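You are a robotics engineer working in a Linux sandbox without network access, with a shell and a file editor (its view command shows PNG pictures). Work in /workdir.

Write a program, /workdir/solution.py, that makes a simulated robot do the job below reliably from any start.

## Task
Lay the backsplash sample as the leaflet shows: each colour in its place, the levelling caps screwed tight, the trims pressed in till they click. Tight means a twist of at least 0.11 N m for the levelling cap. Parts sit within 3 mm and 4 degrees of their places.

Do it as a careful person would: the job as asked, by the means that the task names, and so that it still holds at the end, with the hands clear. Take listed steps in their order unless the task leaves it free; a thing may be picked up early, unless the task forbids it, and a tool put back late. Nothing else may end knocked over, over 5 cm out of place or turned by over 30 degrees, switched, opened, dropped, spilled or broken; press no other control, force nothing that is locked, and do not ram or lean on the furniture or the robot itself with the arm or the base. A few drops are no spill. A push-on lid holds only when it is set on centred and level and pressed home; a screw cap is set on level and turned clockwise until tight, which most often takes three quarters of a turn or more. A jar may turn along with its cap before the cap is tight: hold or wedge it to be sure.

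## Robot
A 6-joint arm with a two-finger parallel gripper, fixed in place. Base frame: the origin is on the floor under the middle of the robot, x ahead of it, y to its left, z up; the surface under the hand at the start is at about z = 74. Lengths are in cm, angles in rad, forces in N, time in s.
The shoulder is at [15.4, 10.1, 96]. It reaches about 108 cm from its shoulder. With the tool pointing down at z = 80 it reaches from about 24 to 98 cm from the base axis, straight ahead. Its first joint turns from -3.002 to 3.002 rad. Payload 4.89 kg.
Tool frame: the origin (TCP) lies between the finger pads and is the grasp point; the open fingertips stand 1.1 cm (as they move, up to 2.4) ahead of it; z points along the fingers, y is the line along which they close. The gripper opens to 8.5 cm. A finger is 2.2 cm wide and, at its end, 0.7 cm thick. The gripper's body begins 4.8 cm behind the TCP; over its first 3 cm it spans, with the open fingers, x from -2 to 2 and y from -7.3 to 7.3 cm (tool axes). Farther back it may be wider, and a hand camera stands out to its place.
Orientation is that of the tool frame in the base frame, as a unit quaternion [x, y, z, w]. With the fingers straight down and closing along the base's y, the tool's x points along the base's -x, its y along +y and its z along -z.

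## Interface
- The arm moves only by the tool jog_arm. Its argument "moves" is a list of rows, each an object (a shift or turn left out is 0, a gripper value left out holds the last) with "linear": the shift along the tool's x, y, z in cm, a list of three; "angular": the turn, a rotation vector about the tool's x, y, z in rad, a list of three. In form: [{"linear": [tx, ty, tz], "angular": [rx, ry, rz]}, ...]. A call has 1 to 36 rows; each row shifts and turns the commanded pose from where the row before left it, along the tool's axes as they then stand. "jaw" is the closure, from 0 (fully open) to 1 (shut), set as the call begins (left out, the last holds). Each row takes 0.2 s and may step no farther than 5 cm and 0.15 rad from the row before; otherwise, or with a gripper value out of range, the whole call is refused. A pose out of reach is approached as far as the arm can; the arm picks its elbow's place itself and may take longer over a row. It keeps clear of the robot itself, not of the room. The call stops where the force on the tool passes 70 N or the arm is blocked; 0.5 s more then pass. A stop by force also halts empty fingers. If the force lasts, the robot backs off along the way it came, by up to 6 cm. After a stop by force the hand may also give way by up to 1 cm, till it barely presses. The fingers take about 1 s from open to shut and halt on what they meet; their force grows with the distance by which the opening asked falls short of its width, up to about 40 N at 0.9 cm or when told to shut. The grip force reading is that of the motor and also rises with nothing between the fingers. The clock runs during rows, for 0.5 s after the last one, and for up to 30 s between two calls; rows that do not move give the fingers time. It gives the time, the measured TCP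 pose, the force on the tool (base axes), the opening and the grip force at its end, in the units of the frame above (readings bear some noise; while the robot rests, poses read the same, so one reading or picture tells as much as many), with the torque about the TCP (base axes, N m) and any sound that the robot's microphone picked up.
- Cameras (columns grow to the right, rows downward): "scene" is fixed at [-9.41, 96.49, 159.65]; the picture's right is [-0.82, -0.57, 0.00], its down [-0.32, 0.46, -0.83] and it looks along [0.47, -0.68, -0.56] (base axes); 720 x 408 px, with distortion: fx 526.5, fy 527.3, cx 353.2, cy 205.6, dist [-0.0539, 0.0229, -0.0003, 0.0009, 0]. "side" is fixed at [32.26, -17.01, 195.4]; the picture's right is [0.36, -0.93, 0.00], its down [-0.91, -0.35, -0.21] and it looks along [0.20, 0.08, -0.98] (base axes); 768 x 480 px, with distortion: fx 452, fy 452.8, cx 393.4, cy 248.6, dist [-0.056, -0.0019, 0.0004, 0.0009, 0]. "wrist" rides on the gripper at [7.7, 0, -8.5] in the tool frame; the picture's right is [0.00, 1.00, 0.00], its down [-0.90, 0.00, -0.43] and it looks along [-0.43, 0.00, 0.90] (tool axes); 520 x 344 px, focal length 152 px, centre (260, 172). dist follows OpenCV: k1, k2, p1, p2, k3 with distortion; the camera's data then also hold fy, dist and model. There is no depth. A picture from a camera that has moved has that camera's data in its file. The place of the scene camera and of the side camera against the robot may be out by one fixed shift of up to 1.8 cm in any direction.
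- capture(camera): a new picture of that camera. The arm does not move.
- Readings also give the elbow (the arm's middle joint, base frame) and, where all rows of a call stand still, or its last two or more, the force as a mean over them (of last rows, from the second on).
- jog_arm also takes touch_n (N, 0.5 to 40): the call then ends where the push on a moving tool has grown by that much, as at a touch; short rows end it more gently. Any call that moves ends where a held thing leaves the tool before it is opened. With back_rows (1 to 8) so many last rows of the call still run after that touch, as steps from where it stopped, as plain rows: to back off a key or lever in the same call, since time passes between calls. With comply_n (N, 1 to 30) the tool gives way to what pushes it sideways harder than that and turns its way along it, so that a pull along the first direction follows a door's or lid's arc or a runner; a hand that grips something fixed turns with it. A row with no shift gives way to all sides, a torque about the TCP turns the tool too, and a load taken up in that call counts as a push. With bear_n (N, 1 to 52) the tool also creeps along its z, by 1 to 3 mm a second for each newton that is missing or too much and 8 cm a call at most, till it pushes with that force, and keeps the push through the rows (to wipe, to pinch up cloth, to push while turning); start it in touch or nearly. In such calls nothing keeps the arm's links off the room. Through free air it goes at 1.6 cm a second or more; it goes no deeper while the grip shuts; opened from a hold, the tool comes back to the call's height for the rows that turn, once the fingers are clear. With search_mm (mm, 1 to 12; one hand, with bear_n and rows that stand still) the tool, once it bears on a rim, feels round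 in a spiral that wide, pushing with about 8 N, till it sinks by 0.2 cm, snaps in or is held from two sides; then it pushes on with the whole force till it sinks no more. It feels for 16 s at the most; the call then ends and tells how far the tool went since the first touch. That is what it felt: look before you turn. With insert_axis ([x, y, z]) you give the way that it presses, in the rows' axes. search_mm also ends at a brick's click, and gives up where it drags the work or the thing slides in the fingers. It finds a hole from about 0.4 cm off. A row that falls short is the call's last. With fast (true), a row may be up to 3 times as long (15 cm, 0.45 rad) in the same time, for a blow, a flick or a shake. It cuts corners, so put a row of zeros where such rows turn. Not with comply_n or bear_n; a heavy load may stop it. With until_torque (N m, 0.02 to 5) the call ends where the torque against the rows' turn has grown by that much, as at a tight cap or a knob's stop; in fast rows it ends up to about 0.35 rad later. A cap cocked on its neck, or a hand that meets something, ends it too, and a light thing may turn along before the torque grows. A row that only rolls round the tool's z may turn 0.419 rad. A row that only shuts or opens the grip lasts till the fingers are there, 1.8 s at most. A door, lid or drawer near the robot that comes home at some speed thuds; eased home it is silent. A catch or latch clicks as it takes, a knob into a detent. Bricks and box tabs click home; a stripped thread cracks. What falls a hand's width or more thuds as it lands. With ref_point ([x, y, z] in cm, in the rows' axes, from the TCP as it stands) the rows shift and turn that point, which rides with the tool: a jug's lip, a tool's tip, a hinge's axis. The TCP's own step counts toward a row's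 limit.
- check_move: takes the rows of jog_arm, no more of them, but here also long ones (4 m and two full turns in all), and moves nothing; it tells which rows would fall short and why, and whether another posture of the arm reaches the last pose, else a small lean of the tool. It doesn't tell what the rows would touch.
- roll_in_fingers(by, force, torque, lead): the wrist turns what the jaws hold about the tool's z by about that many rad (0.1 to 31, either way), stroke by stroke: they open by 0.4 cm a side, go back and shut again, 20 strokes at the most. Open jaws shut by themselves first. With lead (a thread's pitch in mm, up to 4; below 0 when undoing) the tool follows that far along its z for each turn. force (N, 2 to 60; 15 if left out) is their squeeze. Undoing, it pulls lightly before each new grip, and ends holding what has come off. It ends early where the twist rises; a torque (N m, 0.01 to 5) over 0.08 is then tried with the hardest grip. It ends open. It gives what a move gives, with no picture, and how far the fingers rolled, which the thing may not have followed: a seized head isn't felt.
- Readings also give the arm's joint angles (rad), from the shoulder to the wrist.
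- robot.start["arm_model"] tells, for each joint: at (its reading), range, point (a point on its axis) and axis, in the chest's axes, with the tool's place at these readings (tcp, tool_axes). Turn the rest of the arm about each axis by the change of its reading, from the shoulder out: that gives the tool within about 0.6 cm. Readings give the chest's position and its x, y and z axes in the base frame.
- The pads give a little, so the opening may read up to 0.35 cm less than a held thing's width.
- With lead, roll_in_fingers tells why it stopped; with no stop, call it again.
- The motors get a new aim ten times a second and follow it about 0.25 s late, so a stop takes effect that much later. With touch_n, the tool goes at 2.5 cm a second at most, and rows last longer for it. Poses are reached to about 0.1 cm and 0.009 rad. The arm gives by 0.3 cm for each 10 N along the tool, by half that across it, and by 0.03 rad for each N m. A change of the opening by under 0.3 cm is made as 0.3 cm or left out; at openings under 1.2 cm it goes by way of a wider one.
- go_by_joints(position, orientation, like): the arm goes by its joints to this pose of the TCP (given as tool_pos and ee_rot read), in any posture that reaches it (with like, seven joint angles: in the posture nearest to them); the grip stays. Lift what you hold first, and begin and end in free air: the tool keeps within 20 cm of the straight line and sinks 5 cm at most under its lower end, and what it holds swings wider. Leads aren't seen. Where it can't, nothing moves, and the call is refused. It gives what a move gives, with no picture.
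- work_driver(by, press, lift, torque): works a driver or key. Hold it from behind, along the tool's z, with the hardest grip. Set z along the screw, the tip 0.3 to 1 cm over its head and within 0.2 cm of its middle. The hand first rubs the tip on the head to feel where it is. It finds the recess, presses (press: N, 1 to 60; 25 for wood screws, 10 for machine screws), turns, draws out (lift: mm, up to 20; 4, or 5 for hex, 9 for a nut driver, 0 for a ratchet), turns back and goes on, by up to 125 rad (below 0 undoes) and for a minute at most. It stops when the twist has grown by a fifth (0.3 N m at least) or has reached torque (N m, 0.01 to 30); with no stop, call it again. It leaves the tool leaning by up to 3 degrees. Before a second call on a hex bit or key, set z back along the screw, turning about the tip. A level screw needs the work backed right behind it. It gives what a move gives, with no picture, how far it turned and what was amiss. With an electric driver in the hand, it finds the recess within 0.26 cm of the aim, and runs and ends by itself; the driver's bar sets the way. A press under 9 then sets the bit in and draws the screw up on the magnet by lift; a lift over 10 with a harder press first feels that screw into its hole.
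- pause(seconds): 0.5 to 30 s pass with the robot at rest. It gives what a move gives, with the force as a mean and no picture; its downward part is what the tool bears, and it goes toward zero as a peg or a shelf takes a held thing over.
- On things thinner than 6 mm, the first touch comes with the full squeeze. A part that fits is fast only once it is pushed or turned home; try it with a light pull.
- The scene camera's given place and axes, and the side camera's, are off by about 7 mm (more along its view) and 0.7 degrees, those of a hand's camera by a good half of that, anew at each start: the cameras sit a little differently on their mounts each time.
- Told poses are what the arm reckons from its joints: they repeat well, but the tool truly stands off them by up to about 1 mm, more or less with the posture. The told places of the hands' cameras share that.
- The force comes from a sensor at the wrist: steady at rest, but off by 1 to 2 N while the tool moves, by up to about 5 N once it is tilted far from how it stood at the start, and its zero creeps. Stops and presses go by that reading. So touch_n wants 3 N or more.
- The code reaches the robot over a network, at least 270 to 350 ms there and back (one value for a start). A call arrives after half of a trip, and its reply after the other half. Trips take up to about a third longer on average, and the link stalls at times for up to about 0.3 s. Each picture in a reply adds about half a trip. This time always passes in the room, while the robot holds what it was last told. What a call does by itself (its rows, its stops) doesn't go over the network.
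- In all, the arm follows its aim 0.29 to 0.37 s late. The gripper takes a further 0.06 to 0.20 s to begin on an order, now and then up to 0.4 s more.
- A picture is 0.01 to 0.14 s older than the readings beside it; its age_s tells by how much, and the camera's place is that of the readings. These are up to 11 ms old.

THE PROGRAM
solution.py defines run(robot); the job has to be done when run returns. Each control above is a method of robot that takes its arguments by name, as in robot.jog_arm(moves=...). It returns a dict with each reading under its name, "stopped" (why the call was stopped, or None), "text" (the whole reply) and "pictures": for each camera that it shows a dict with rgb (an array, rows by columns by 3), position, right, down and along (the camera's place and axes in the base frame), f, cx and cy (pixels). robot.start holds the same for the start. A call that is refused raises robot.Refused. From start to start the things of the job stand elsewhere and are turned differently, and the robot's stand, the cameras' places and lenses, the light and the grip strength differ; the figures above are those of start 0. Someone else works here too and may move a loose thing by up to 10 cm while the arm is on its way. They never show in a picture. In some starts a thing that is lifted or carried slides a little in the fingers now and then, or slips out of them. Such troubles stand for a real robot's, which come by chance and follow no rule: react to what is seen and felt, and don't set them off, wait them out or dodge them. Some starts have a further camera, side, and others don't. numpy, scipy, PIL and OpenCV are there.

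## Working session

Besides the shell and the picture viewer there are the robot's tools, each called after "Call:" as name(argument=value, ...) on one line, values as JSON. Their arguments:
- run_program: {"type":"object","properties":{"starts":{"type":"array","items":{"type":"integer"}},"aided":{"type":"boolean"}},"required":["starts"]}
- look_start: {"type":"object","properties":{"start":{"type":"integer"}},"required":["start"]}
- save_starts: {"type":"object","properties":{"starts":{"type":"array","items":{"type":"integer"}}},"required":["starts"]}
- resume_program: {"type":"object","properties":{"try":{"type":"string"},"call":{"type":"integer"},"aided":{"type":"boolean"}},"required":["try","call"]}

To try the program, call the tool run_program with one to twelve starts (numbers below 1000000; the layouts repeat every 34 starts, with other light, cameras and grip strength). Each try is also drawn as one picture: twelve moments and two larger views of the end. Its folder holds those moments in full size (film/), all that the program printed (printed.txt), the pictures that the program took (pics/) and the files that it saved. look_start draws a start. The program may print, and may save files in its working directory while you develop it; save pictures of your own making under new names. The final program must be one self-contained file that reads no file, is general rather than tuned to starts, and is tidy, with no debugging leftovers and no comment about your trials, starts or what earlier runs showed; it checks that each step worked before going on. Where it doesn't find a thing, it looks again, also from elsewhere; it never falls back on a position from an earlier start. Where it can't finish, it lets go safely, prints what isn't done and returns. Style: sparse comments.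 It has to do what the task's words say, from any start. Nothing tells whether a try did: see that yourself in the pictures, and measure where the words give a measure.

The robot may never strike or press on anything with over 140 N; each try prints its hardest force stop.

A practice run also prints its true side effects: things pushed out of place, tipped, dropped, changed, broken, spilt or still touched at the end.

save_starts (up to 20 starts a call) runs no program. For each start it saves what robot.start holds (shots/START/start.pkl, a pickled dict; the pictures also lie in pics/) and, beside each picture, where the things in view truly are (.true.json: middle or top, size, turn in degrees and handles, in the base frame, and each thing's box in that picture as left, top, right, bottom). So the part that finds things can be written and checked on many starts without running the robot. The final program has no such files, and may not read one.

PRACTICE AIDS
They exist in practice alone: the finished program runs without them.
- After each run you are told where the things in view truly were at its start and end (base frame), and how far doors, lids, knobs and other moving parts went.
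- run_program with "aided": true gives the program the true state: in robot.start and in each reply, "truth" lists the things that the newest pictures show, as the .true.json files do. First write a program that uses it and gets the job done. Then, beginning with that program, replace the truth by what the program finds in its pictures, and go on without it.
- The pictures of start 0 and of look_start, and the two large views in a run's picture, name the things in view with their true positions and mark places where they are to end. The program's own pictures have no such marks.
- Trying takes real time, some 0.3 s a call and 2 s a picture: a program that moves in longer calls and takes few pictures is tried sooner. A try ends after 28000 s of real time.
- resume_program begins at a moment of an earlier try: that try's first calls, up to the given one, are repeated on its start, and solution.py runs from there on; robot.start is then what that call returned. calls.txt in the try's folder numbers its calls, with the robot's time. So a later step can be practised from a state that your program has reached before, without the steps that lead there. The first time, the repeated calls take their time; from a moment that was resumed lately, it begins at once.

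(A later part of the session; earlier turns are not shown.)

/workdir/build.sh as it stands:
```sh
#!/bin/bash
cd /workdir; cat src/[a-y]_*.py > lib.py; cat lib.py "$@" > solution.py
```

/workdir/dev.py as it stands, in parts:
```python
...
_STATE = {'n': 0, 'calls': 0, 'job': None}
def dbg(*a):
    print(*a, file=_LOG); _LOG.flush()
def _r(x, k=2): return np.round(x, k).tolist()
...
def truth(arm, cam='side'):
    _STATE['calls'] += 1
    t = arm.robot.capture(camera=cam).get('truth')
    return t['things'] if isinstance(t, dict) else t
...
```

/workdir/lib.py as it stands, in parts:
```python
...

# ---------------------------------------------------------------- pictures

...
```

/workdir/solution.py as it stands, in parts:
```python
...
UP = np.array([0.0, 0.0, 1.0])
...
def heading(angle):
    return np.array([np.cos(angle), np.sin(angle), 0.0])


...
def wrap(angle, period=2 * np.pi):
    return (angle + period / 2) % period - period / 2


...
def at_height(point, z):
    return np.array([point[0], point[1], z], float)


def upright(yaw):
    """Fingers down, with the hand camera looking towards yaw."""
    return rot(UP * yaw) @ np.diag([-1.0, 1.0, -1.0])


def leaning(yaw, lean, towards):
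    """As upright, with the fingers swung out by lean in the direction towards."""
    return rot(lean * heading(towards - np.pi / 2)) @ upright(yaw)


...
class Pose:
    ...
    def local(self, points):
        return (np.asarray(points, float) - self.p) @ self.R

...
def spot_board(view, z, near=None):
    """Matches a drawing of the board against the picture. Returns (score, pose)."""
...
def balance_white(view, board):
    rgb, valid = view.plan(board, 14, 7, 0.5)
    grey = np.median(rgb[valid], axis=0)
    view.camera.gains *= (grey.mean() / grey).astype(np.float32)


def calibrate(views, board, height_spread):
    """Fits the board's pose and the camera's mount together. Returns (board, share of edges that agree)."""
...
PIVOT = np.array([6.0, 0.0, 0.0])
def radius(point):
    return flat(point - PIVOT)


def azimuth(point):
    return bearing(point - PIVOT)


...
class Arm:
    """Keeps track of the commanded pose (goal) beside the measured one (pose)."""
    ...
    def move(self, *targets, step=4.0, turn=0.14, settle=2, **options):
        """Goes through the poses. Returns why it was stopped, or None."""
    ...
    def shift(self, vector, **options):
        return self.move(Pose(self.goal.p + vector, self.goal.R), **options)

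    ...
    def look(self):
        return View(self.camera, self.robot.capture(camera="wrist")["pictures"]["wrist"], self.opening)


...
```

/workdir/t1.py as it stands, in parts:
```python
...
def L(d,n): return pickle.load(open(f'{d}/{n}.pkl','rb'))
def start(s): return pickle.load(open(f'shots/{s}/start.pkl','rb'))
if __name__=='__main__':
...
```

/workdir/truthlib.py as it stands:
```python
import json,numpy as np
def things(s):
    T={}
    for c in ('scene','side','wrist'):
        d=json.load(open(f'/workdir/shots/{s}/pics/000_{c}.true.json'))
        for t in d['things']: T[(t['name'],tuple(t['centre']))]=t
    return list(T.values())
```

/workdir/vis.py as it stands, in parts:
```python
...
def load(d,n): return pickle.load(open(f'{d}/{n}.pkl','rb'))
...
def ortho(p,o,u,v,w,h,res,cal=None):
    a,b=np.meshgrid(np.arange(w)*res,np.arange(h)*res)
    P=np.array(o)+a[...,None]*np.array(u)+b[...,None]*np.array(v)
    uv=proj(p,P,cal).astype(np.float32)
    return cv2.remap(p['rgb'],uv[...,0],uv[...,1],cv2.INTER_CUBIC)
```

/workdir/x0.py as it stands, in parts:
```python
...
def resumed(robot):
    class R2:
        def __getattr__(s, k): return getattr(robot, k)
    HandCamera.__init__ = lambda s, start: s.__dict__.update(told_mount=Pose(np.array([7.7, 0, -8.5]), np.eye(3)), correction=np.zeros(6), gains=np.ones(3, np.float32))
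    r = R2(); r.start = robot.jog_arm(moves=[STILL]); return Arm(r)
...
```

```bash
cd /workdir
cat vis.py | head -40; python3 - <<'E'
from truthlib import *
import cv2
def poly(t):
    c=np.array(t['centre'][:2]); y=np.radians(t['yaw']); sx,sy=t['size'][:2]
    if t['name']=='short trim' and t['tilt']==90: sx=2.5
    if 'cap' in t['name']: a=np.linspace(0,2*np.pi,24,endpoint=False); return c+1.8*np.c_[np.cos(a),np.sin(a)]
    e=np.linspace(-1,1,21); P=np.r_[np.c_[e,e*0+1],np.c_[e,e*0-1],np.c_[e*0+1,e],np.c_[e*0-1,e]]*[sx/2,sy/2]
    return c+P@np.array([[np.cos(y),np.sin(y)],[-np.sin(y),np.cos(y)]])
G=[];far=[]
for s in range(34):
    T=things(s); P=[poly(t) for t in T]
    for i in range(len(T)):
        for j in range(i):
            g=np.linalg.norm(P[i][:,None]-P[j][None],axis=2).min()
            if g<2.6: G.append((round(float(g),1),s,T[i]['name'][:6],T[j]['name'][:6]))
        d=np.array(T[i]['centre'][:2])-[6,0]; r=np.hypot(*d)
        if r>89 : far.append((T[i]['name'][:5],s,int(r),int(abs((T[i]['yaw']+(90 if 'short' in T[i]['name'] else 0)-np.degrees(np.arctan2(d[1],d[0]))+90)%180-90)),T[i]['tilt']))
print(len(G),sorted(G)[:25]); print([f for f in far if f[0]!='backs']); print([f[1:4] for f in far if f[0]=='backs'])
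E
```

```text
import numpy as np,pickle,cv2
from scipy.spatial.transform import Rotation as Rot
def load(d,n): return pickle.load(open(f'{d}/{n}.pkl','rb'))
def camRT(p): return np.array([p['right'],p['down'],p['along']]).T, np.array(p['position'],float)
def proj(p,P,cal=None):
    R,t=camRT(p)
    if cal is not None: t=t+R@cal[:3]; R=R@Rot.from_rotvec(cal[3:6]).as_matrix()
    q=(np.asarray(P,float)-t)@R
    x=q[...,0]/q[...,2]; y=q[...,1]/q[...,2]
    if 'dist' in p:
        k1,k2,p1,p2,k3=p['dist']; r2=x*x+y*y; g=1+k1*r2+k2*r2**2+k3*r2**3
        x,y=x*g+2*p1*x*y+p2*(r2+2*x*x), y*g+p1*(r2+2*y*y)+2*p2*x*y
    return np.stack([p['f']*x+p['cx'],p.get('fy',p['f'])*y+p['cy']],-1)
def ortho(p,o,u,v,w,h,res,cal=None):
    a,b=np.meshgrid(np.arange(w)*res,np.arange(h)*res)
    P=np.array(o)+a[...,None]*np.array(u)+b[...,None]*np.array(v)
    uv=proj(p,P,cal).astype(np.float32)
    return cv2.remap(p['rgb'],uv[...,0],uv[...,1],cv2.INTER_CUBIC)
31 [(1.4, 21, 'short ', 'backsp'), (1.6, 13, 'backsp', 'backsp'), (1.7, 2, 'backsp', 'backsp'), (1.7, 21, 'short ', 'long t'), (1.8, 14, 'backsp', 'backsp'), (1.8, 23, 'short ', 'short '), (2.0, 18, 'backsp', 'backsp'), (2.0, 19, 'levell', 'backsp'), (2.0, 19, 'short ', 'backsp'), (2.1, 12, 'long t', 'backsp'), (2.1, 19, 'backsp', 'backsp'), (2.2, 5, 'levell', 'backsp'), (2.2, 8, 'short ', 'short '), (2.2, 13, 'long t', 'backsp'), (2.2, 27, 'backsp', 'backsp'), (2.2, 29, 'levell', 'backsp'), (2.3, 17, 'backsp', 'backsp'), (2.3, 17, 'levell', 'backsp'), (2.3, 22, 'backsp', 'backsp'), (2.3, 24, 'backsp', 'backsp'), (2.4, 8, 'backsp', 'backsp'), (2.4, 14, 'levell', 'backsp'), (2.4, 27, 'short ', 'backsp'), (2.4, 30, 'levell', 'backsp'), (2.4, 31, 'long t', 'levell')]
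[('level', 0, 92, 18, 0), ('short', 4, 90, 65, 90), ('short', 13, 92, 15, 90), ('short', 16, 93, 81, 90), ('short', 20, 89, 49, 90), ('level', 23, 96, 69, 0), ('short', 24, 90, 35, 90), ('level', 25, 89, 38, 0), ('level', 29, 93, 67, 0), ('short', 29, 89, 15, 90)]
[(1, 96, 44), (2, 91, 86), (4, 89, 26), (4, 102, 27), (5, 94, 50), (5, 98, 44), (6, 97, 67), (6, 97, 63), (7, 95, 48), (7, 100, 12), (7, 99, 69), (8, 93, 37), (10, 90, 27), (11, 90, 33), (11, 104, 70), (12, 96, 42), (12, 90, 13), (13, 95, 70), (14, 104, 8), (14, 93, 34), (14, 92, 18), (16, 96, 71), (17, 92, 40), (17, 98, 25), (18, 92, 56), (18, 92, 28), (18, 104, 66), (19, 89, 22), (19, 98, 51), (19, 97, 46), (20, 95, 23), (21, 90, 45), (22, 93, 64), (23, 92, 36), (23, 101, 53), (23, 97, 23), (24, 90, 13), (25, 92, 42), (27, 93, 75), (28, 103, 12), (30, 93, 18), (31, 89, 38), (31, 91, 61), (33, 89, 34)]
```

```bash
cd /workdir && cat > geo2.py <<'E'
from truthlib import *
from vis import *
ims=[]
for s in range(34):
    st=pickle.load(open(f'shots/{s}/start.pkl','rb'))
    im=ortho(st['pictures']['side'],[125,85,74],[0,-1,0],[-1,0,0],340,220,0.5).copy()
    cv2.circle(im,(170,238),178,(255,255,0),1); cv2.putText(im,str(s),(3,14),0,0.5,(255,0,0),1)
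    ims.append(im)
ims+= [ims[0]*0]*2
cv2.imwrite('v/s.png',np.vstack([np.hstack(ims[i:i+6]) for i in range(0,36,6)])[:,:,::-1])
E
python3 geo2.py
```

```text
(no output)
```

View /workdir/v/s.png

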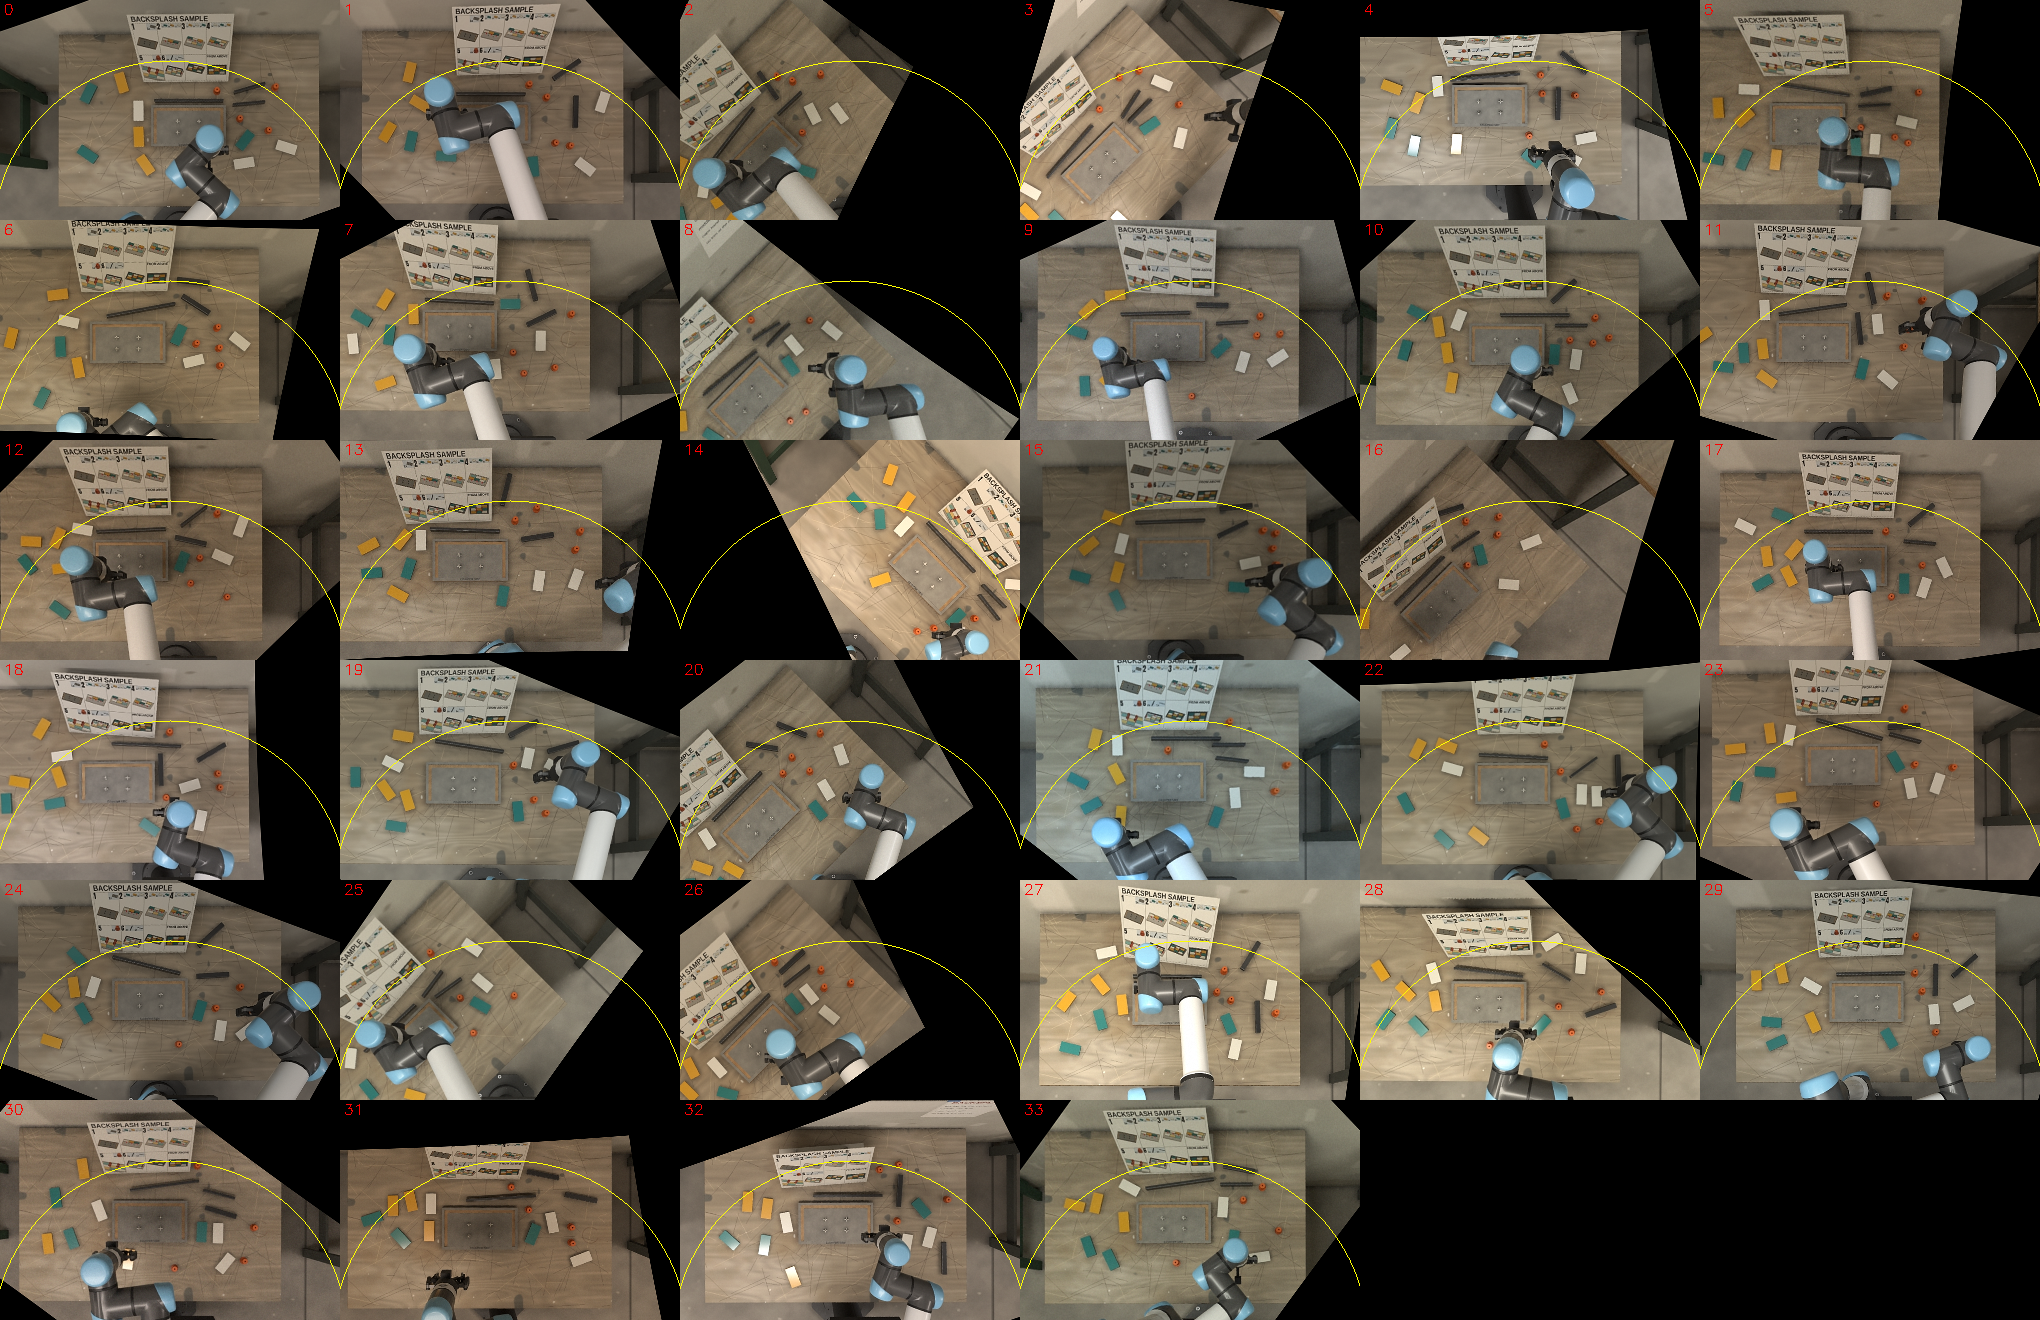

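```bash
cd /workdir
grep -n "snap\|views\|for " runs/004_start1/solution.py 2>/dev/null | tail -12; cat > x9.py <<'E'
def run(robot):
    arm = Arm(robot)
    def overview(az, r=55, z=114, lean=0):
        p = at_height(PIVOT + r*heading(az), z); arm.move(Pose(p, leaning(az, lean, az)), step=4.9)
    arm.move(Pose(at_height(arm.goal.p, 114), arm.goal.R), settle=0)
    for az in (0.2, -0.6, 1.0):
        overview(az); v = arm.look('o'); score, board = spot_board(v, 76)
        if score > 0.65: break
    balance_white(v, board); f = board.yaw + np.pi/2; views = []
    for k, (u, w, z, turn, lean) in enumerate(((0, 0, 22, 0, 0), (0, -3, 16, 0, -0.4), (6, 0, 20, -1.57, 0), (8, 0, 9, -1.57, 0), (-8, 0, 9, 1.57, 0), (-6, 0, 20, 1.57, 0))):
        arm.move(Pose(board([u, w, z]), leaning(f+turn, lean, f+turn)), step=4.9); views.append(arm.look('c%d' % k))
    score, board = spot_board(views[0], 76, board)
    board, agree = calibrate(views, board, 0.1); dbg(_r(board.p), board.yaw, agree, _r(arm.camera.correction, 4))
    class J: pass
    J.board = board; _STATE['job'] = J
    arm.shift(UP*18, settle=0)
    mid = azimuth(board.p); k = 0
    for az in mid + np.linspace(-1.05, 1.05, 4): overview(az, 52, 112); arm.look('s%d' % k); k += 1
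    for az in mid + np.linspace(0.9, -0.9, 5): overview(az, 80, 112, 0.25); arm.look('s%d' % k); k += 1
    T = {}
    for cam in ('side', 'scene'):
        try:
            for t in truth(arm, cam): T[tuple(t['centre'])] = t
        except Exception: pass
    T = [t for t in T.values() if 'board' not in t['name'] and radius(np.array(t['centre'])) < 88]
    T = [t for t in T if 'tile' in t['name']][:4] + [t for t in T if 'cap' in t['name']][:2] + [t for t in T if 'trim' in t['name']]
    T.sort(key=lambda t: azimuth(np.array(t['centre'])))
    for k, t in enumerate(T):
        c = at_height(t['centre'], 88); y = np.radians(t['yaw'] + (90 if 'short' in t['name'] else 0))
        y = azimuth(c) + (0 if 'cap' in t['name'] else wrap(y - azimuth(c), np.pi))
        q = board.local(c); q[1] = min(q[1], 5); p = board.local(arm.goal.p); p[1] = min(p[1], 5)
        arm.move(Pose(board(p), arm.goal.R), Pose(board(q), upright(y)), Pose(c, upright(y)), step=4.9); arm.look('h%d' % k)
E
./build.sh dev.py x9.py && python3 -c "import solution" && rm -f log.txt
```

```text
20:        for i in range(n):
35:        print(*a, 't', d['time'], 'p', d['tool_pos'], 'F', d['contact_force'], 'T', d['ft_torque'], 'op', d['opening'], d['finger_force'], 'stop', d['stopped'], list(d.get('pictures', {})), {k: d[k] for k in d if 'sound' in k})
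38:    def snap(s, name, cam='wrist'):
58:    for yaw, lean, h, back in [(0,0,20,-3),(0,0,10,-5),(0,-0.4,12,-4),(0.8,0,14,-4),(1.57,0,18,-6),(1.57,0,8,-8),(1.57,-0.4,14,-6),(2.4,0,16,-3),(2.9,0,14,-3),(1.5,0,16,0),(0,0.3,14,-6),(-0.8,0,14,-4),(-1.57,0,18,-6),(-1.57,0,8,-8),(-1.57,-0.4,14,-6),(-2.4,0,16,-3),(-1.0,0,16,0)]:
59:        x.exact(c+[-back*np.cos(yaw), -back*np.sin(yaw), h], down(yaw, lean)); x.snap('b%d' % i); i += 1
61:    for k in range(3): x.exact([50.03, 10.02, 85], down(0))
62:    for k in range(4): x.go(x.p+[0.03, 0, 0]); x.still()
63:    for j in [0, 0.2, 0.41, 0.6, 0.8, 1]:
64:        x.jaw(j, 6); x.exact([46, 10, 77.0], down(0)); x.snap('j%d' % (j*10)); x.touch(2.5); x.go([46, 10, 78], down(0), say=False)
65:    for name, p, z, yaw in [('board', [63, 10.4], 79, 0), ('post', [60.4, 15.65], 82, 0), ('rim', [53.4, 10], 79, 1.57)]:
```

Call:
run_program(starts=[0,4,7,13,14,16,21,23,27,28,31,32], aided=true)

```text
start 0: the program ran to its end; ended at 101 s after 54 calls; force stops 0; side effects: none; picture: runs/018_start0/film.png
truly, at the start (base frame, cm): backsplash tile middle [79.9, 39.6, 74.5], turned -26.0 degrees; backsplash tile middle [71.0, 14.8, 74.5], turned 0.0 degrees; backsplash tile middle [44.2, 11.3, 74.5], turned 34.0 degrees; backsplash tile middle [45.1, -37.4, 74.5], turned 99.0 degrees; backsplash tile middle [58.1, 14.7, 74.5], turned 3.0 degrees; backsplash tile middle [49.6, 40.0, 74.5], turned -125.0 degrees; backsplash tile middle [85.0, 23.2, 74.5], turned 16.0 degrees; backsplash tile middle [56.4, -37.8, 74.5], turned -38.0 degrees; backsplash tile middle [52.8, -58.2, 74.5], turned -107.0 degrees; levelling cap middle [67.0, -35.3, 75.3], turned -19.0 degrees; levelling cap middle [82.5, -52.8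, 75.3], turned -53.0 degrees; levelling cap middle [80.8, -24.0, 75.3], turned 128.0 degrees; levelling cap middle [61.2, -49.4, 75.3], turned 134.0 degrees; long trim middle [75.7, -10.2, 75.2], turned -90.0 degrees; short trim middle [74.3, -39.6, 75.2], turned 5.0 degrees; short trim middle [81.9, -40.0, 75.2], turned 16.0 degrees
truly, at the end (base frame, cm): backsplash tile middle [79.9, 39.6, 74.5], turned -26.0 degrees; backsplash tile middle [71.0, 14.8, 74.5], turned 0.0 degrees; backsplash tile middle [44.2, 11.3, 74.5], turned 34.0 degrees; backsplash tile middle [45.1, -37.4, 74.5], turned 99.0 degrees; backsplash tile middle [58.1, 14.7, 74.5], turned 3.0 degrees; backsplash tile middle [49.6, 40.0, 74.5], turned -125.0 degrees; backsplash tile middle [85.0, 23.2, 74.5], turned 16.0 degrees; backsplash tile middle [56.4, -37.8, 74.5], turned -38.0 degrees; backsplash tile middle [52.8, -58.2, 74.5], turned -107.0 degrees; levelling cap middle [67.0, -35.3, 75.3], turned -19.0 degrees; levelling cap middle [82.5, -52.8, 75.3], turned -53.0 degrees; levelling cap middle [80.8, -24.0, 75.3], turned 128.0 degrees; levelling cap middle [61.2, -49.4, 75.3], turned 134.0 degrees; long trim middle [75.7, -10.2, 75.2], turned -90.0 degrees; short trim middle [74.3, -39.6, 75.2], turned 5.0 degrees; short trim middle [81.9, -40.0, 75.2], turned 16.0 degrees

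start 4: the program ran to its end; ended at 96 s after 52 calls; force stops 0; side effects: none; picture: runs/018_start4/film.png
truly, at the start (base frame, cm): backsplash tile middle [53.6, 57.1, 74.5], turned 169.0 degrees; backsplash tile middle [82.7, 45.3, 74.5], turned 4.0 degrees; backsplash tile middle [82.3, 67.9, 74.5], turned -111.0 degrees; backsplash tile middle [47.1, -19.7, 74.5], turned 62.0 degrees; backsplash tile middle [54.4, 36.3, 74.5], turned -5.0 degrees; backsplash tile middle [62.1, 68.4, 74.5], turned -15.0 degrees; backsplash tile middle [74.6, 55.3, 74.5], turned 160.0 degrees; backsplash tile middle [47.0, -0.5, 74.5], turned 52.0 degrees; backsplash tile middle [57.0, -27.2, 74.5], turned -79.0 degrees; levelling cap middle [88.0, -5.0, 75.3], turned -23.0 degrees; levelling cap middle [78.8, -5.7, 75.3], turned -176.0 degrees; levelling cap middle [77.9, -21.8, 75.3], turned -3.0 degrees; levelling cap middle [58.3, 0.8, 75.3], turned -89.0 degrees; long trim middle [87.1, 22.2, 75.2], turned -85.0 degrees; short trim middle [73.8, -13.5, 74.7], turned 88.0 degrees; short trim middle [93.8, -21.4, 74.7], turned 142.0 degrees
truly, at the end (base frame, cm): backsplash tile middle [53.6, 57.1, 74.5], turned 169.0 degrees; backsplash tile middle [82.7, 45.3, 74.5], turned 4.0 degrees; backsplash tile middle [82.3, 67.9, 74.5], turned -111.0 degrees; backsplash tile middle [47.1, -19.7, 74.5], turned 62.0 degrees; backsplash tile middle [54.4, 36.3, 74.5], turned -5.0 degrees; backsplash tile middle [62.1, 68.4, 74.5], turned -15.0 degrees; backsplash tile middle [74.6, 55.3, 74.5], turned 160.0 degrees; backsplash tile middle [47.0, -0.5, 74.5], turned 52.0 degrees; backsplash tile middle [57.0, -27.2, 74.5], turned -79.0 degrees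; levelling cap middle [88.0, -5.0, 75.3], turned -23.0 degrees; levelling cap middle [78.8, -5.7, 75.3], turned -176.0 degrees; levelling cap middle [77.9, -21.8, 75.3], turned -3.0 degrees; levelling cap middle [58.3, 0.8, 75.3], turned -89.0 degrees; long trim middle [87.1, 22.2, 75.2], turned -85.0 degrees; short trim middle [73.8, -13.5, 74.7], turned 88.0 degrees; short trim middle [93.8, -21.4, 74.7], turned 142.0 degrees

start 7: the program ran to its end; ended at 101 s after 54 calls; force stops 0; side effects: none; picture: runs/018_start7/film.png
truly, at the start (base frame, cm): backsplash tile middle [66.2, 60.1, 74.5], turned -7.0 degrees; backsplash tile middle [61.7, 78.0, 74.5], turned -174.0 degrees; backsplash tile middle [42.3, 61.8, 74.5], turned -70.0 degrees; backsplash tile middle [49.6, 7.1, 74.5], turned -174.0 degrees; backsplash tile middle [76.6, 48.1, 74.5], turned -178.0 degrees; backsplash tile middle [74.6, 73.9, 74.5], turned 60.0 degrees; backsplash tile middle [83.9, 62.0, 74.5], turned 149.0 degrees; backsplash tile middle [82.0, 0.1, 74.5], turned 91.0 degrees; backsplash tile middle [63.8, -15.0, 74.5], turned 0.0 degrees; levelling cap middle [57.9, -1.4, 75.3], turned -144.0 degrees; levelling cap middle [77.0, -30.2, 75.3], turned -173.0 degrees; levelling cap middle [47.5, -6.8, 75.3], turned -35.0 degrees; levelling cap middle [50.4, -22.1, 75.3], turned 82.0 degrees; long trim middle [82.8, 25.3, 75.2], turned -93.0 degrees; short trim middle [75.0, -15.4, 74.7], turned -154.0 degrees; short trim middle [91.4, -10.5, 74.7], turned 105.0 degrees
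truly, at the end (base frame, cm): backsplash tile middle [66.2, 60.1, 74.5], turned -7.0 degrees; backsplash tile middle [61.7, 78.0, 74.5], turned -174.0 degrees; backsplash tile middle [42.3, 61.8, 74.5], turned -70.0 degrees; backsplash tile middle [49.6, 7.1, 74.5], turned -174.0 degrees; backsplash tile middle [76.6, 48.1, 74.5], turned -178.0 degrees; backsplash tile middle [74.6, 73.9, 74.5], turned 60.0 degrees; backsplash tile middle [83.9, 62.0, 74.5], turned 149.0 degrees; backsplash tile middle [82.0, 0.1, 74.5], turned 91.0 degrees; backsplash tile middle [63.8, -15.0, 74.5], turned 0.0 degrees; levelling cap middle [57.9, -1.4, 75.3], turned -144.0 degrees; levelling cap middle [77.0, -30.2, 75.3], turned -173.0 degrees; levelling cap middle [47.5, -6.8, 75.3], turned -35.0 degrees; levelling cap middle [50.4, -22.1, 75.3], turned 82.0 degrees; long trim middle [82.8, 25.3, 75.2], turned -93.0 degrees; short trim middle [75.0, -15.4, 74.7], turned -154.0 degrees; short trim middle [91.4, -10.5, 74.7], turned 105.0 degrees

start 13: the program ran to its end; ended at 102 s after 52 calls; force stops 0; side effects: none; picture: runs/018_start13/film.png
truly, at the start (base frame, cm): backsplash tile middle [59.4, 50.3, 74.5], turned -18.0 degrees; backsplash tile middle [73.2, 44.2, 74.5], turned 1.0 degrees; backsplash tile middle [70.4, 69.9, 74.5], turned 118.0 degrees; backsplash tile middle [53.3, -13.5, 74.5], turned -8.0 degrees; backsplash tile middle [46.9, 55.5, 74.5], turned 61.0 degrees; backsplash tile middle [57.2, 68.3, 74.5], turned -85.0 degrees; backsplash tile middle [73.6, 53.4, 74.5], turned 142.0 degrees; backsplash tile middle [45.9, 4.1, 74.5], turned -10.0 degrees; backsplash tile middle [54.0, -31.6, 74.5], turned -20.0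 degrees; levelling cap middle [88.7, -12.5, 75.3], turned -81.0 degrees; levelling cap middle [82.8, -1.9, 75.3], turned 33.0 degrees; levelling cap middle [77.3, -33.6, 75.3], turned -15.0 degrees; levelling cap middle [68.5, -31.3, 75.3], turned -99.0 degrees; long trim middle [77.8, 22.6, 75.2], turned 88.0 degrees; short trim middle [74.7, -12.9, 74.7], turned -171.0 degrees; short trim middle [98.0, 2.4, 74.7], turned 76.0 degrees
truly, at the end (base frame, cm): backsplash tile middle [59.4, 50.3, 74.5], turned -18.0 degrees; backsplash tile middle [73.2, 44.2, 74.5], turned 1.0 degrees; backsplash tile middle [70.4, 69.9, 74.5], turned 118.0 degrees; backsplash tile middle [53.3, -13.5, 74.5], turned -8.0 degrees; backsplash tile middle [46.9, 55.5, 74.5], turned 61.0 degrees; backsplash tile middle [57.2, 68.3, 74.5], turned -85.0 degrees; backsplash tile middle [73.6, 53.4, 74.5], turned 142.0 degrees; backsplash tile middle [45.9, 4.1, 74.5], turned -10.0 degrees; backsplash tile middle [54.0, -31.6, 74.5], turned -20.0 degrees; levelling cap middle [88.7, -12.5, 75.3], turned -81.0 degrees; levelling cap middle [82.8, -1.9, 75.3], turned 33.0 degrees; levelling cap middle [77.3, -33.6, 75.3], turned -15.0 degrees; levelling cap middle [68.5, -31.3, 75.3], turned -99.0 degrees; long trim middle [77.8, 22.6, 75.2], turned 88.0 degrees; short trim middle [74.7, -12.9, 74.7], turned -171.0 degrees; short trim middle [98.0, 2.4, 74.7], turned 76.0 degrees

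start 14: the program ran to its end; ended at 104 s after 54 calls; force stops 0; side effects: none; picture: runs/018_start14/film.png
truly, at the start (base frame, cm): backsplash tile middle [86.4, -13.6, 74.5], turned -175.0 degrees; backsplash tile middle [82.7, -25.5, 74.5], turned 138.0 degrees; backsplash tile middle [108.4, -18.7, 74.5], turned -19.0 degrees; backsplash tile middle [54.3, -80.5, 74.5], turned 86.0 degrees; backsplash tile middle [56.3, -13.9, 74.5], turned -71.0 degrees; backsplash tile middle [94.6, -2.1, 74.5], turned 42.0 degrees; backsplash tile middle [94.8, -26.5, 74.5], turned -35.0 degrees; backsplash tile middle [37.5, -51.4, 74.5], turned -45.0 degrees; backsplash tile middle [24.1, -57.7, 74.5], turned -112.0 degrees; levelling cap middle [30.9, -32.3, 75.3], turned -149.0 degrees; levelling cap middle [36.8, -83.2, 75.3], turned -66.0 degrees; levelling cap middle [37.4, -60.5, 75.3], turned 45.0 degrees; levelling cap middle [32.5, -40.5, 75.3], turned -66.0 degrees; long trim middle [72.5, -48.5, 75.2], turned 43.0 degrees; short trim middle [43.0, -67.4, 75.2], turned -52.0 degrees; short trim middle [48.5, -69.7, 75.2], turned -45.0 degrees
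truly, at the end (base frame, cm): backsplash tile middle [86.4, -13.6, 74.5], turned -175.0 degrees; backsplash tile middle [82.7, -25.5, 74.5], turned 138.0 degrees; backsplash tile middle [108.4, -18.7, 74.5], turned -19.0 degrees; backsplash tile middle [54.3, -80.5, 74.5], turned 86.0 degrees; backsplash tile middle [56.3, -13.9, 74.5], turned -71.0 degrees; backsplash tile middle [94.6, -2.1, 74.5], turned 42.0 degrees; backsplash tile middle [94.8, -26.5, 74.5], turned -35.0 degrees; backsplash tile middle [37.5, -51.4, 74.5], turned -45.0 degrees; backsplash tile middle [24.1, -57.7, 74.5], turned -112.0 degrees; levelling cap middle [30.9, -32.3, 75.3], turned -149.0 degrees; levelling cap middle [36.8, -83.2, 75.3], turned -66.0 degrees; levelling cap middle [37.4, -60.5, 75.3], turned 45.0 degrees; levelling cap middle [32.5, -40.5, 75.3], turned -66.0 degrees; long trim middle [72.5, -48.5, 75.2], turned 43.0 degrees; short trim middle [43.0, -67.4, 75.2], turned -52.0 degrees; short trim middle [48.5, -69.7, 75.2], turned -45.0 degrees

start 16: the program ran to its end; ended at 102 s after 52 calls; force stops 0; side effects: none; picture: runs/018_start16/film.png
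truly, at the start (base frame, cm): backsplash tile middle [5.2, 55.3, 74.5], turned -142.0 degrees; backsplash tile middle [19.6, 64.8, 74.5], turned -50.0 degrees; backsplash tile middle [36.8, 82.5, 74.5], turned -3.0 degrees; backsplash tile middle [53.8, 11.4, 74.5], turned -95.0 degrees; backsplash tile middle [9.4, 77.0, 74.5], turned 149.0 degrees; backsplash tile middle [-2.8, 64.2, 74.5], turned 77.0 degrees; backsplash tile middle [26.5, 94.5, 74.5], turned -31.0 degrees; backsplash tile middle [68.3, 25.2, 74.5], turned 15.0 degrees; backsplash tile middle [74.7, 0.4, 74.5], turned -68.0 degrees; levelling cap middle [63.2, 31.9, 75.3], turned -32.0 degrees; levelling cap middle [87.1, 16.4, 75.3], turned 28.0 degrees; levelling cap middle [84.9, 32.6, 75.3], turned 44.0 degrees; levelling cap middle [78.2, 17.0, 75.3], turned -67.0 degrees; long trim middle [55.2, 55.2, 75.2], turned -45.0 degrees; short trim middle [75.1, 32.8, 75.2], turned 34.0 degrees; short trim middle [90.3, 41.2, 74.7], turned 18.0 degrees
truly, at the end (base frame, cm): backsplash tile middle [5.2, 55.3, 74.5], turned -142.0 degrees; backsplash tile middle [19.6, 64.8, 74.5], turned -50.0 degrees; backsplash tile middle [36.8, 82.5, 74.5], turned -3.0 degrees; backsplash tile middle [53.8, 11.4, 74.5], turned -95.0 degrees; backsplash tile middle [9.4, 77.0, 74.5], turned 149.0 degrees; backsplash tile middle [-2.8, 64.2, 74.5], turned 77.0 degrees; backsplash tile middle [26.5, 94.5, 74.5], turned -31.0 degrees; backsplash tile middle [68.3, 25.2, 74.5], turned 15.0 degrees; backsplash tile middle [74.7, 0.4, 74.5], turned -68.0 degrees; levelling cap middle [63.2, 31.9, 75.3], turned -32.0 degrees; levelling cap middle [87.1, 16.4, 75.3], turned 28.0 degrees; levelling cap middle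 [84.9, 32.6, 75.3], turned 44.0 degrees; levelling cap middle [78.2, 17.0, 75.3], turned -67.0 degrees; long trim middle [55.2, 55.2, 75.2], turned -45.0 degrees; short trim middle [75.1, 32.8, 75.2], turned 34.0 degrees; short trim middle [90.3, 41.2, 74.7], turned 18.0 degrees

start 21: the program ran to its end; ended at 107 s after 54 calls; force stops 0; side effects: none; picture: runs/018_start21/film.png
truly, at the start (base frame, cm): backsplash tile middle [51.5, 47.6, 74.5], turned -62.0 degrees; backsplash tile middle [80.9, 34.7, 74.5], turned 1.0 degrees; backsplash tile middle [66.9, 35.2, 74.5], turned 28.0 degrees; backsplash tile middle [55.0, -22.9, 74.5], turned 4.0 degrees; backsplash tile middle [46.2, 33.2, 74.5], turned 175.0 degrees; backsplash tile middle [63.5, 54.1, 74.5], turned -118.0 degrees; backsplash tile middle [83.8, 45.5, 74.5], turned 165.0 degrees; backsplash tile middle [45.6, -13.7, 74.5], turned 161.0 degrees; backsplash tile middle [67.8, -32.4, 74.5], turned -92.0 degrees; levelling cap middle [92.0, -20.0, 75.3], turned 118.0 degrees; levelling cap middle [78.3, 10.1, 75.3], turned -27.0 degrees; levelling cap middle [58.1, -42.4, 75.3], turned 60.0 degrees; levelling cap middle [70.9, -48.2, 75.3], turned -38.0 degrees; long trim middle [83.8, 1.3, 75.2], turned 90.0 degrees; short trim middle [73.5, -21.2, 75.2], turned -7.0 degrees; short trim middle [80.7, -19.5, 75.2], turned 0.0 degrees
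truly, at the end (base frame, cm): backsplash tile middle [51.5, 47.6, 74.5], turned -62.0 degrees; backsplash tile middle [80.9, 34.7, 74.5], turned 1.0 degrees; backsplash tile middle [66.9, 35.2, 74.5], turned 28.0 degrees; backsplash tile middle [55.0, -22.9, 74.5], turned 4.0 degrees; backsplash tile middle [46.2, 33.2, 74.5], turned 175.0 degrees; backsplash tile middle [63.5, 54.1, 74.5], turned -118.0 degrees; backsplash tile middle [83.8, 45.5, 74.5], turned 165.0 degrees; backsplash tile middle [45.6, -13.7, 74.5], turned 161.0 degrees; backsplash tile middle [67.8, -32.4, 74.5], turned -92.0 degrees; levelling cap middle [92.0, -20.0, 75.3], turned 118.0 degrees; levelling cap middle [78.3, 10.1, 75.3], turned -27.0 degrees; levelling cap middle [58.1, -42.4, 75.3], turned 60.0 degrees; levelling cap middle [70.9, -48.2, 75.3], turned -38.0 degrees; long trim middle [83.8, 1.3, 75.2], turned 90.0 degrees; short trim middle [73.5, -21.2, 75.2], turned -7.0 degrees; short trim middle [80.7, -19.5, 75.2], turned 0.0 degrees

start 23: the program ran to its end; ended at 103 s after 54 calls; force stops 0; side effects: none; picture: runs/018_start23/film.png
truly, at the start (base frame, cm): backsplash tile middle [60.9, 67.6, 74.5], turned -11.0 degrees; backsplash tile middle [88.5, 41.2, 74.5], turned -10.0 degrees; backsplash tile middle [81.8, 67.9, 74.5], turned 95.0 degrees; backsplash tile middle [61.7, -18.2, 74.5], turned -169.0 degrees; backsplash tile middle [57.6, 42.9, 74.5], turned -83.0 degrees; backsplash tile middle [70.3, 53.4, 74.5], turned 86.0 degrees; backsplash tile middle [89.5, 50.7, 74.5], turned 8.0 degrees; backsplash tile middle [74.9, -11.2, 74.5], turned 29.0 degrees; backsplash tile middle [64.0, -31.4, 74.5], turned 160.0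 degrees; levelling cap middle [71.7, -39.0, 75.3], turned 79.0 degrees; levelling cap middle [54.1, -1.5, 75.3], turned -159.0 degrees; levelling cap middle [100.9, -15.6, 75.3], turned 101.0 degrees; levelling cap middle [73.3, -20.3, 75.3], turned -31.0 degrees; long trim middle [90.8, 11.6, 75.2], turned -107.0 degrees; short trim middle [92.3, -15.3, 74.7], turned -178.0 degrees; short trim middle [86.3, -15.5, 75.2], turned -15.0 degrees
truly, at the end (base frame, cm): backsplash tile middle [60.9, 67.6, 74.5], turned -11.0 degrees; backsplash tile middle [88.5, 41.2, 74.5], turned -10.0 degrees; backsplash tile middle [81.8, 67.9, 74.5], turned 95.0 degrees; backsplash tile middle [61.7, -18.2, 74.5], turned -169.0 degrees; backsplash tile middle [57.6, 42.9, 74.5], turned -83.0 degrees; backsplash tile middle [70.3, 53.4, 74.5], turned 86.0 degrees; backsplash tile middle [89.5, 50.7, 74.5], turned 8.0 degrees; backsplash tile middle [74.9, -11.2, 74.5], turned 29.0 degrees; backsplash tile middle [64.0, -31.4, 74.5], turned 160.0 degrees; levelling cap middle [71.7, -39.0, 75.3], turned 79.0 degrees; levelling cap middle [54.1, -1.5, 75.3], turned -159.0 degrees; levelling cap middle [100.9, -15.6, 75.3], turned 101.0 degrees; levelling cap middle [73.3, -20.3, 75.3], turned -31.0 degrees; long trim middle [90.8, 11.6, 75.2], turned -107.0 degrees; short trim middle [92.3, -15.3, 74.7], turned -178.0 degrees; short trim middle [86.3, -15.5, 75.2], turned -15.0 degrees

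start 27: the program ran to its end; ended at 97 s after 54 calls; force stops 0; side effects: none; picture: runs/018_start27/film.png
truly, at the start (base frame, cm): backsplash tile middle [56.2, 44.3, 74.5], turned 16.0 degrees; backsplash tile middle [89.5, 41.3, 74.5], turned -78.0 degrees; backsplash tile middle [65.2, 61.1, 74.5], turned -36.0 degrees; backsplash tile middle [41.4, -22.3, 74.5], turned -12.0 degrees; backsplash tile middle [63.5, 33.5, 74.5], turned 7.0 degrees; backsplash tile middle [41.7, 59.3, 74.5], turned 76.0 degrees; backsplash tile middle [73.4, 44.3, 74.5], turned -141.0 degrees; backsplash tile middle [53.9, -19.2, 74.5], turned 22.0 degrees; backsplash tile middle [70.8, -40.1, 74.5], turned -10.0 degrees; levelling cap middle [65.6, -20.3, 75.3], turned -166.0 degrees; levelling cap middle [59.2, -42.5, 75.3], turned 110.0 degrees; levelling cap middle [80.3, -17.0, 75.3], turned 9.0 degrees; levelling cap middle [69.6, -13.4, 75.3], turned 32.0 degrees; long trim middle [77.2, 11.2, 75.2], turned -90.0 degrees; short trim middle [57.4, -33.6, 74.7], turned 92.0 degrees; short trim middle [87.8, -30.1, 74.7], turned -121.0 degrees
truly, at the end (base frame, cm): backsplash tile middle [56.2, 44.3, 74.5], turned 16.0 degrees; backsplash tile middle [89.5, 41.3, 74.5], turned -78.0 degrees; backsplash tile middle [65.2, 61.1, 74.5], turned -36.0 degrees; backsplash tile middle [41.4, -22.3, 74.5], turned -12.0 degrees; backsplash tile middle [63.5, 33.5, 74.5], turned 7.0 degrees; backsplash tile middle [41.7, 59.3, 74.5], turned 76.0 degrees; backsplash tile middle [73.4, 44.3, 74.5], turned -141.0 degrees; backsplash tile middle [53.9, -19.2, 74.5], turned 22.0 degrees; backsplash tile middle [70.8, -40.1, 74.5], turned -10.0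 degrees; levelling cap middle [65.6, -20.3, 75.3], turned -166.0 degrees; levelling cap middle [59.2, -42.5, 75.3], turned 110.0 degrees; levelling cap middle [80.3, -17.0, 75.3], turned 9.0 degrees; levelling cap middle [69.6, -13.4, 75.3], turned 32.0 degrees; long trim middle [77.2, 11.2, 75.2], turned -90.0 degrees; short trim middle [57.4, -33.6, 74.7], turned 92.0 degrees; short trim middle [87.8, -30.1, 74.7], turned -121.0 degrees

start 28: the program ran to its end; ended at 103 s after 54 calls; force stops 0; side effects: none; picture: runs/018_start28/film.png
truly, at the start (base frame, cm): backsplash tile middle [51.1, 55.0, 74.5], turned -137.0 degrees; backsplash tile middle [77.3, 47.6, 74.5], turned 17.0 degrees; backsplash tile middle [78.2, 73.6, 74.5], turned -147.0 degrees; backsplash tile middle [92.9, -10.7, 74.5], turned -58.0 degrees; backsplash tile middle [63.6, 46.6, 74.5], turned 11.0 degrees; backsplash tile middle [54.3, 71.2, 74.5], turned -37.0 degrees; backsplash tile middle [68.2, 61.3, 74.5], turned 45.0 degrees; backsplash tile middle [52.1, -5.7, 74.5], turned 139.0 degrees; backsplash tile middle [82.5, -24.9, 74.5], turned 176.0 degrees; levelling cap middle [42.0, 19.6, 75.3], turned 39.0 degrees; levelling cap middle [61.4, -14.0, 75.3], turned -16.0 degrees; levelling cap middle [68.7, -35.0, 75.3], turned 95.0 degrees; levelling cap middle [48.7, -20.5, 75.3], turned 143.0 degrees; long trim middle [77.9, 20.3, 75.2], turned -97.0 degrees; short trim middle [78.1, -12.8, 75.2], turned -30.0 degrees; short trim middle [59.6, -34.8, 74.7], turned 19.0 degrees
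truly, at the end (base frame, cm): backsplash tile middle [51.1, 55.0, 74.5], turned -137.0 degrees; backsplash tile middle [77.3, 47.6, 74.5], turned 17.0 degrees; backsplash tile middle [78.2, 73.6, 74.5], turned -147.0 degrees; backsplash tile middle [92.9, -10.7, 74.5], turned -58.0 degrees; backsplash tile middle [63.6, 46.6, 74.5], turned 11.0 degrees; backsplash tile middle [54.3, 71.2, 74.5], turned -37.0 degrees; backsplash tile middle [68.2, 61.3, 74.5], turned 45.0 degrees; backsplash tile middle [52.1, -5.7, 74.5], turned 139.0 degrees; backsplash tile middle [82.5, -24.9, 74.5], turned 176.0 degrees; levelling cap middle [42.0, 19.6, 75.3], turned 39.0 degrees; levelling cap middle [61.4, -14.0, 75.3], turned -16.0 degrees; levelling cap middle [68.7, -35.0, 75.3], turned 95.0 degrees; levelling cap middle [48.7, -20.5, 75.3], turned 143.0 degrees; long trim middle [77.9, 20.3, 75.2], turned -97.0 degrees; short trim middle [78.1, -12.8, 75.2], turned -30.0 degrees; short trim middle [59.6, -34.8, 74.7], turned 19.0 degrees

start 31: the program ran to its end; ended at 107 s after 54 calls; force stops 0; side effects: none; picture: runs/018_start31/film.png
truly, at the start (base frame, cm): backsplash tile middle [58.2, 53.5, 74.5], turned -137.0 degrees; backsplash tile middle [75.2, 38.8, 74.5], turned -180.0 degrees; backsplash tile middle [74.2, 57.3, 74.5], turned 2.0 degrees; backsplash tile middle [66.0, -20.3, 74.5], turned -169.0 degrees; backsplash tile middle [61.9, 39.6, 74.5], turned 180.0 degrees; backsplash tile middle [67.7, 67.6, 74.5], turned -71.0 degrees; backsplash tile middle [76.5, 48.6, 74.5], turned 13.0 degrees; backsplash tile middle [60.3, -11.0, 74.5], turned -22.0 degrees; backsplash tile middle [48.3, -34.5, 74.5], turned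 111.0 degrees; levelling cap middle [72.2, -8.9, 75.3], turned 29.0 degrees; levelling cap middle [83.3, -0.3, 75.3], turned 175.0 degrees; levelling cap middle [56.1, -29.8, 75.3], turned -89.0 degrees; levelling cap middle [63.8, -29.6, 75.3], turned 51.0 degrees; long trim middle [78.0, 4.7, 75.2], turned -86.0 degrees; short trim middle [78.1, -34.4, 74.7], turned 169.0 degrees; short trim middle [89.2, -15.8, 74.7], turned -11.0 degrees
truly, at the end (base frame, cm): backsplash tile middle [58.2, 53.5, 74.5], turned -137.0 degrees; backsplash tile middle [75.2, 38.8, 74.5], turned -180.0 degrees; backsplash tile middle [74.2, 57.3, 74.5], turned 2.0 degrees; backsplash tile middle [66.0, -20.3, 74.5], turned -169.0 degrees; backsplash tile middle [61.9, 39.6, 74.5], turned 180.0 degrees; backsplash tile middle [67.7, 67.6, 74.5], turned -71.0 degrees; backsplash tile middle [76.5, 48.6, 74.5], turned 13.0 degrees; backsplash tile middle [60.3, -11.0, 74.5], turned -22.0 degrees; backsplash tile middle [48.3, -34.5, 74.5], turned 111.0 degrees; levelling cap middle [72.2, -8.9, 75.3], turned 29.0 degrees; levelling cap middle [83.3, -0.3, 75.3], turned 175.0 degrees; levelling cap middle [56.1, -29.8, 75.3], turned -89.0 degrees; levelling cap middle [63.8, -29.6, 75.3], turned 51.0 degrees; long trim middle [78.0, 4.7, 75.2], turned -86.0 degrees; short trim middle [78.1, -34.4, 74.7], turned 169.0 degrees; short trim middle [89.2, -15.8, 74.7], turned -11.0 degrees

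start 32: the program ran to its end; ended at 96 s after 54 calls; force stops 0; side effects: none; picture: runs/018_start32/film.png
truly, at the start (base frame, cm): backsplash tile middle [52.4, 45.0, 74.5], turned -9.0 degrees; backsplash tile middle [63.6, 34.3, 74.5], turned 11.0 degrees; backsplash tile middle [73.9, 53.3, 74.5], turned 176.0 degrees; backsplash tile middle [52.7, -24.9, 74.5], turned -10.0 degrees; backsplash tile middle [36.6, 31.0, 74.5], turned -159.0 degrees; backsplash tile middle [54.8, 62.5, 74.5], turned 48.0 degrees; backsplash tile middle [70.5, 43.8, 74.5], turned -8.0 degrees; backsplash tile middle [70.4, -32.4, 74.5], turned 40.0 degrees; backsplash tile middle [56.0, -36.3, 74.5], turned -16.0 degrees; levelling cap middle [64.1, -20.4, 75.3], turned -108.0 degrees; levelling cap middle [89.5, -11.7, 75.3], turned -112.0 degrees; levelling cap middle [74.7, -45.0, 75.3], turned 69.0 degrees; levelling cap middle [91.9, -21.2, 75.3], turned -119.0 degrees; long trim middle [76.8, 4.0, 75.2], turned -90.0 degrees; short trim middle [45.7, -43.4, 74.7], turned 91.0 degrees; short trim middle [79.1, -21.6, 74.7], turned 86.0 degrees
truly, at the end (base frame, cm): backsplash tile middle [52.4, 45.0, 74.5], turned -9.0 degrees; backsplash tile middle [63.6, 34.3, 74.5], turned 11.0 degrees; backsplash tile middle [73.9, 53.3, 74.5], turned 176.0 degrees; backsplash tile middle [52.7, -24.9, 74.5], turned -10.0 degrees; backsplash tile middle [36.6, 31.0, 74.5], turned -159.0 degrees; backsplash tile middle [54.8, 62.5, 74.5], turned 48.0 degrees; backsplash tile middle [70.5, 43.8, 74.5], turned -8.0 degrees; backsplash tile middle [70.4, -32.4, 74.5], turned 40.0 degrees; backsplash tile middle [56.0, -36.3, 74.5], turned -16.0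 degrees; levelling cap middle [64.1, -20.4, 75.3], turned -108.0 degrees; levelling cap middle [89.5, -11.7, 75.3], turned -112.0 degrees; levelling cap middle [74.7, -45.0, 75.3], turned 69.0 degrees; levelling cap middle [91.9, -21.2, 75.3], turned -119.0 degrees; long trim middle [76.8, 4.0, 75.2], turned -90.0 degrees; short trim middle [45.7, -43.4, 74.7], turned 91.0 degrees; short trim middle [79.1, -21.6, 74.7], turned 86.0 degrees
```

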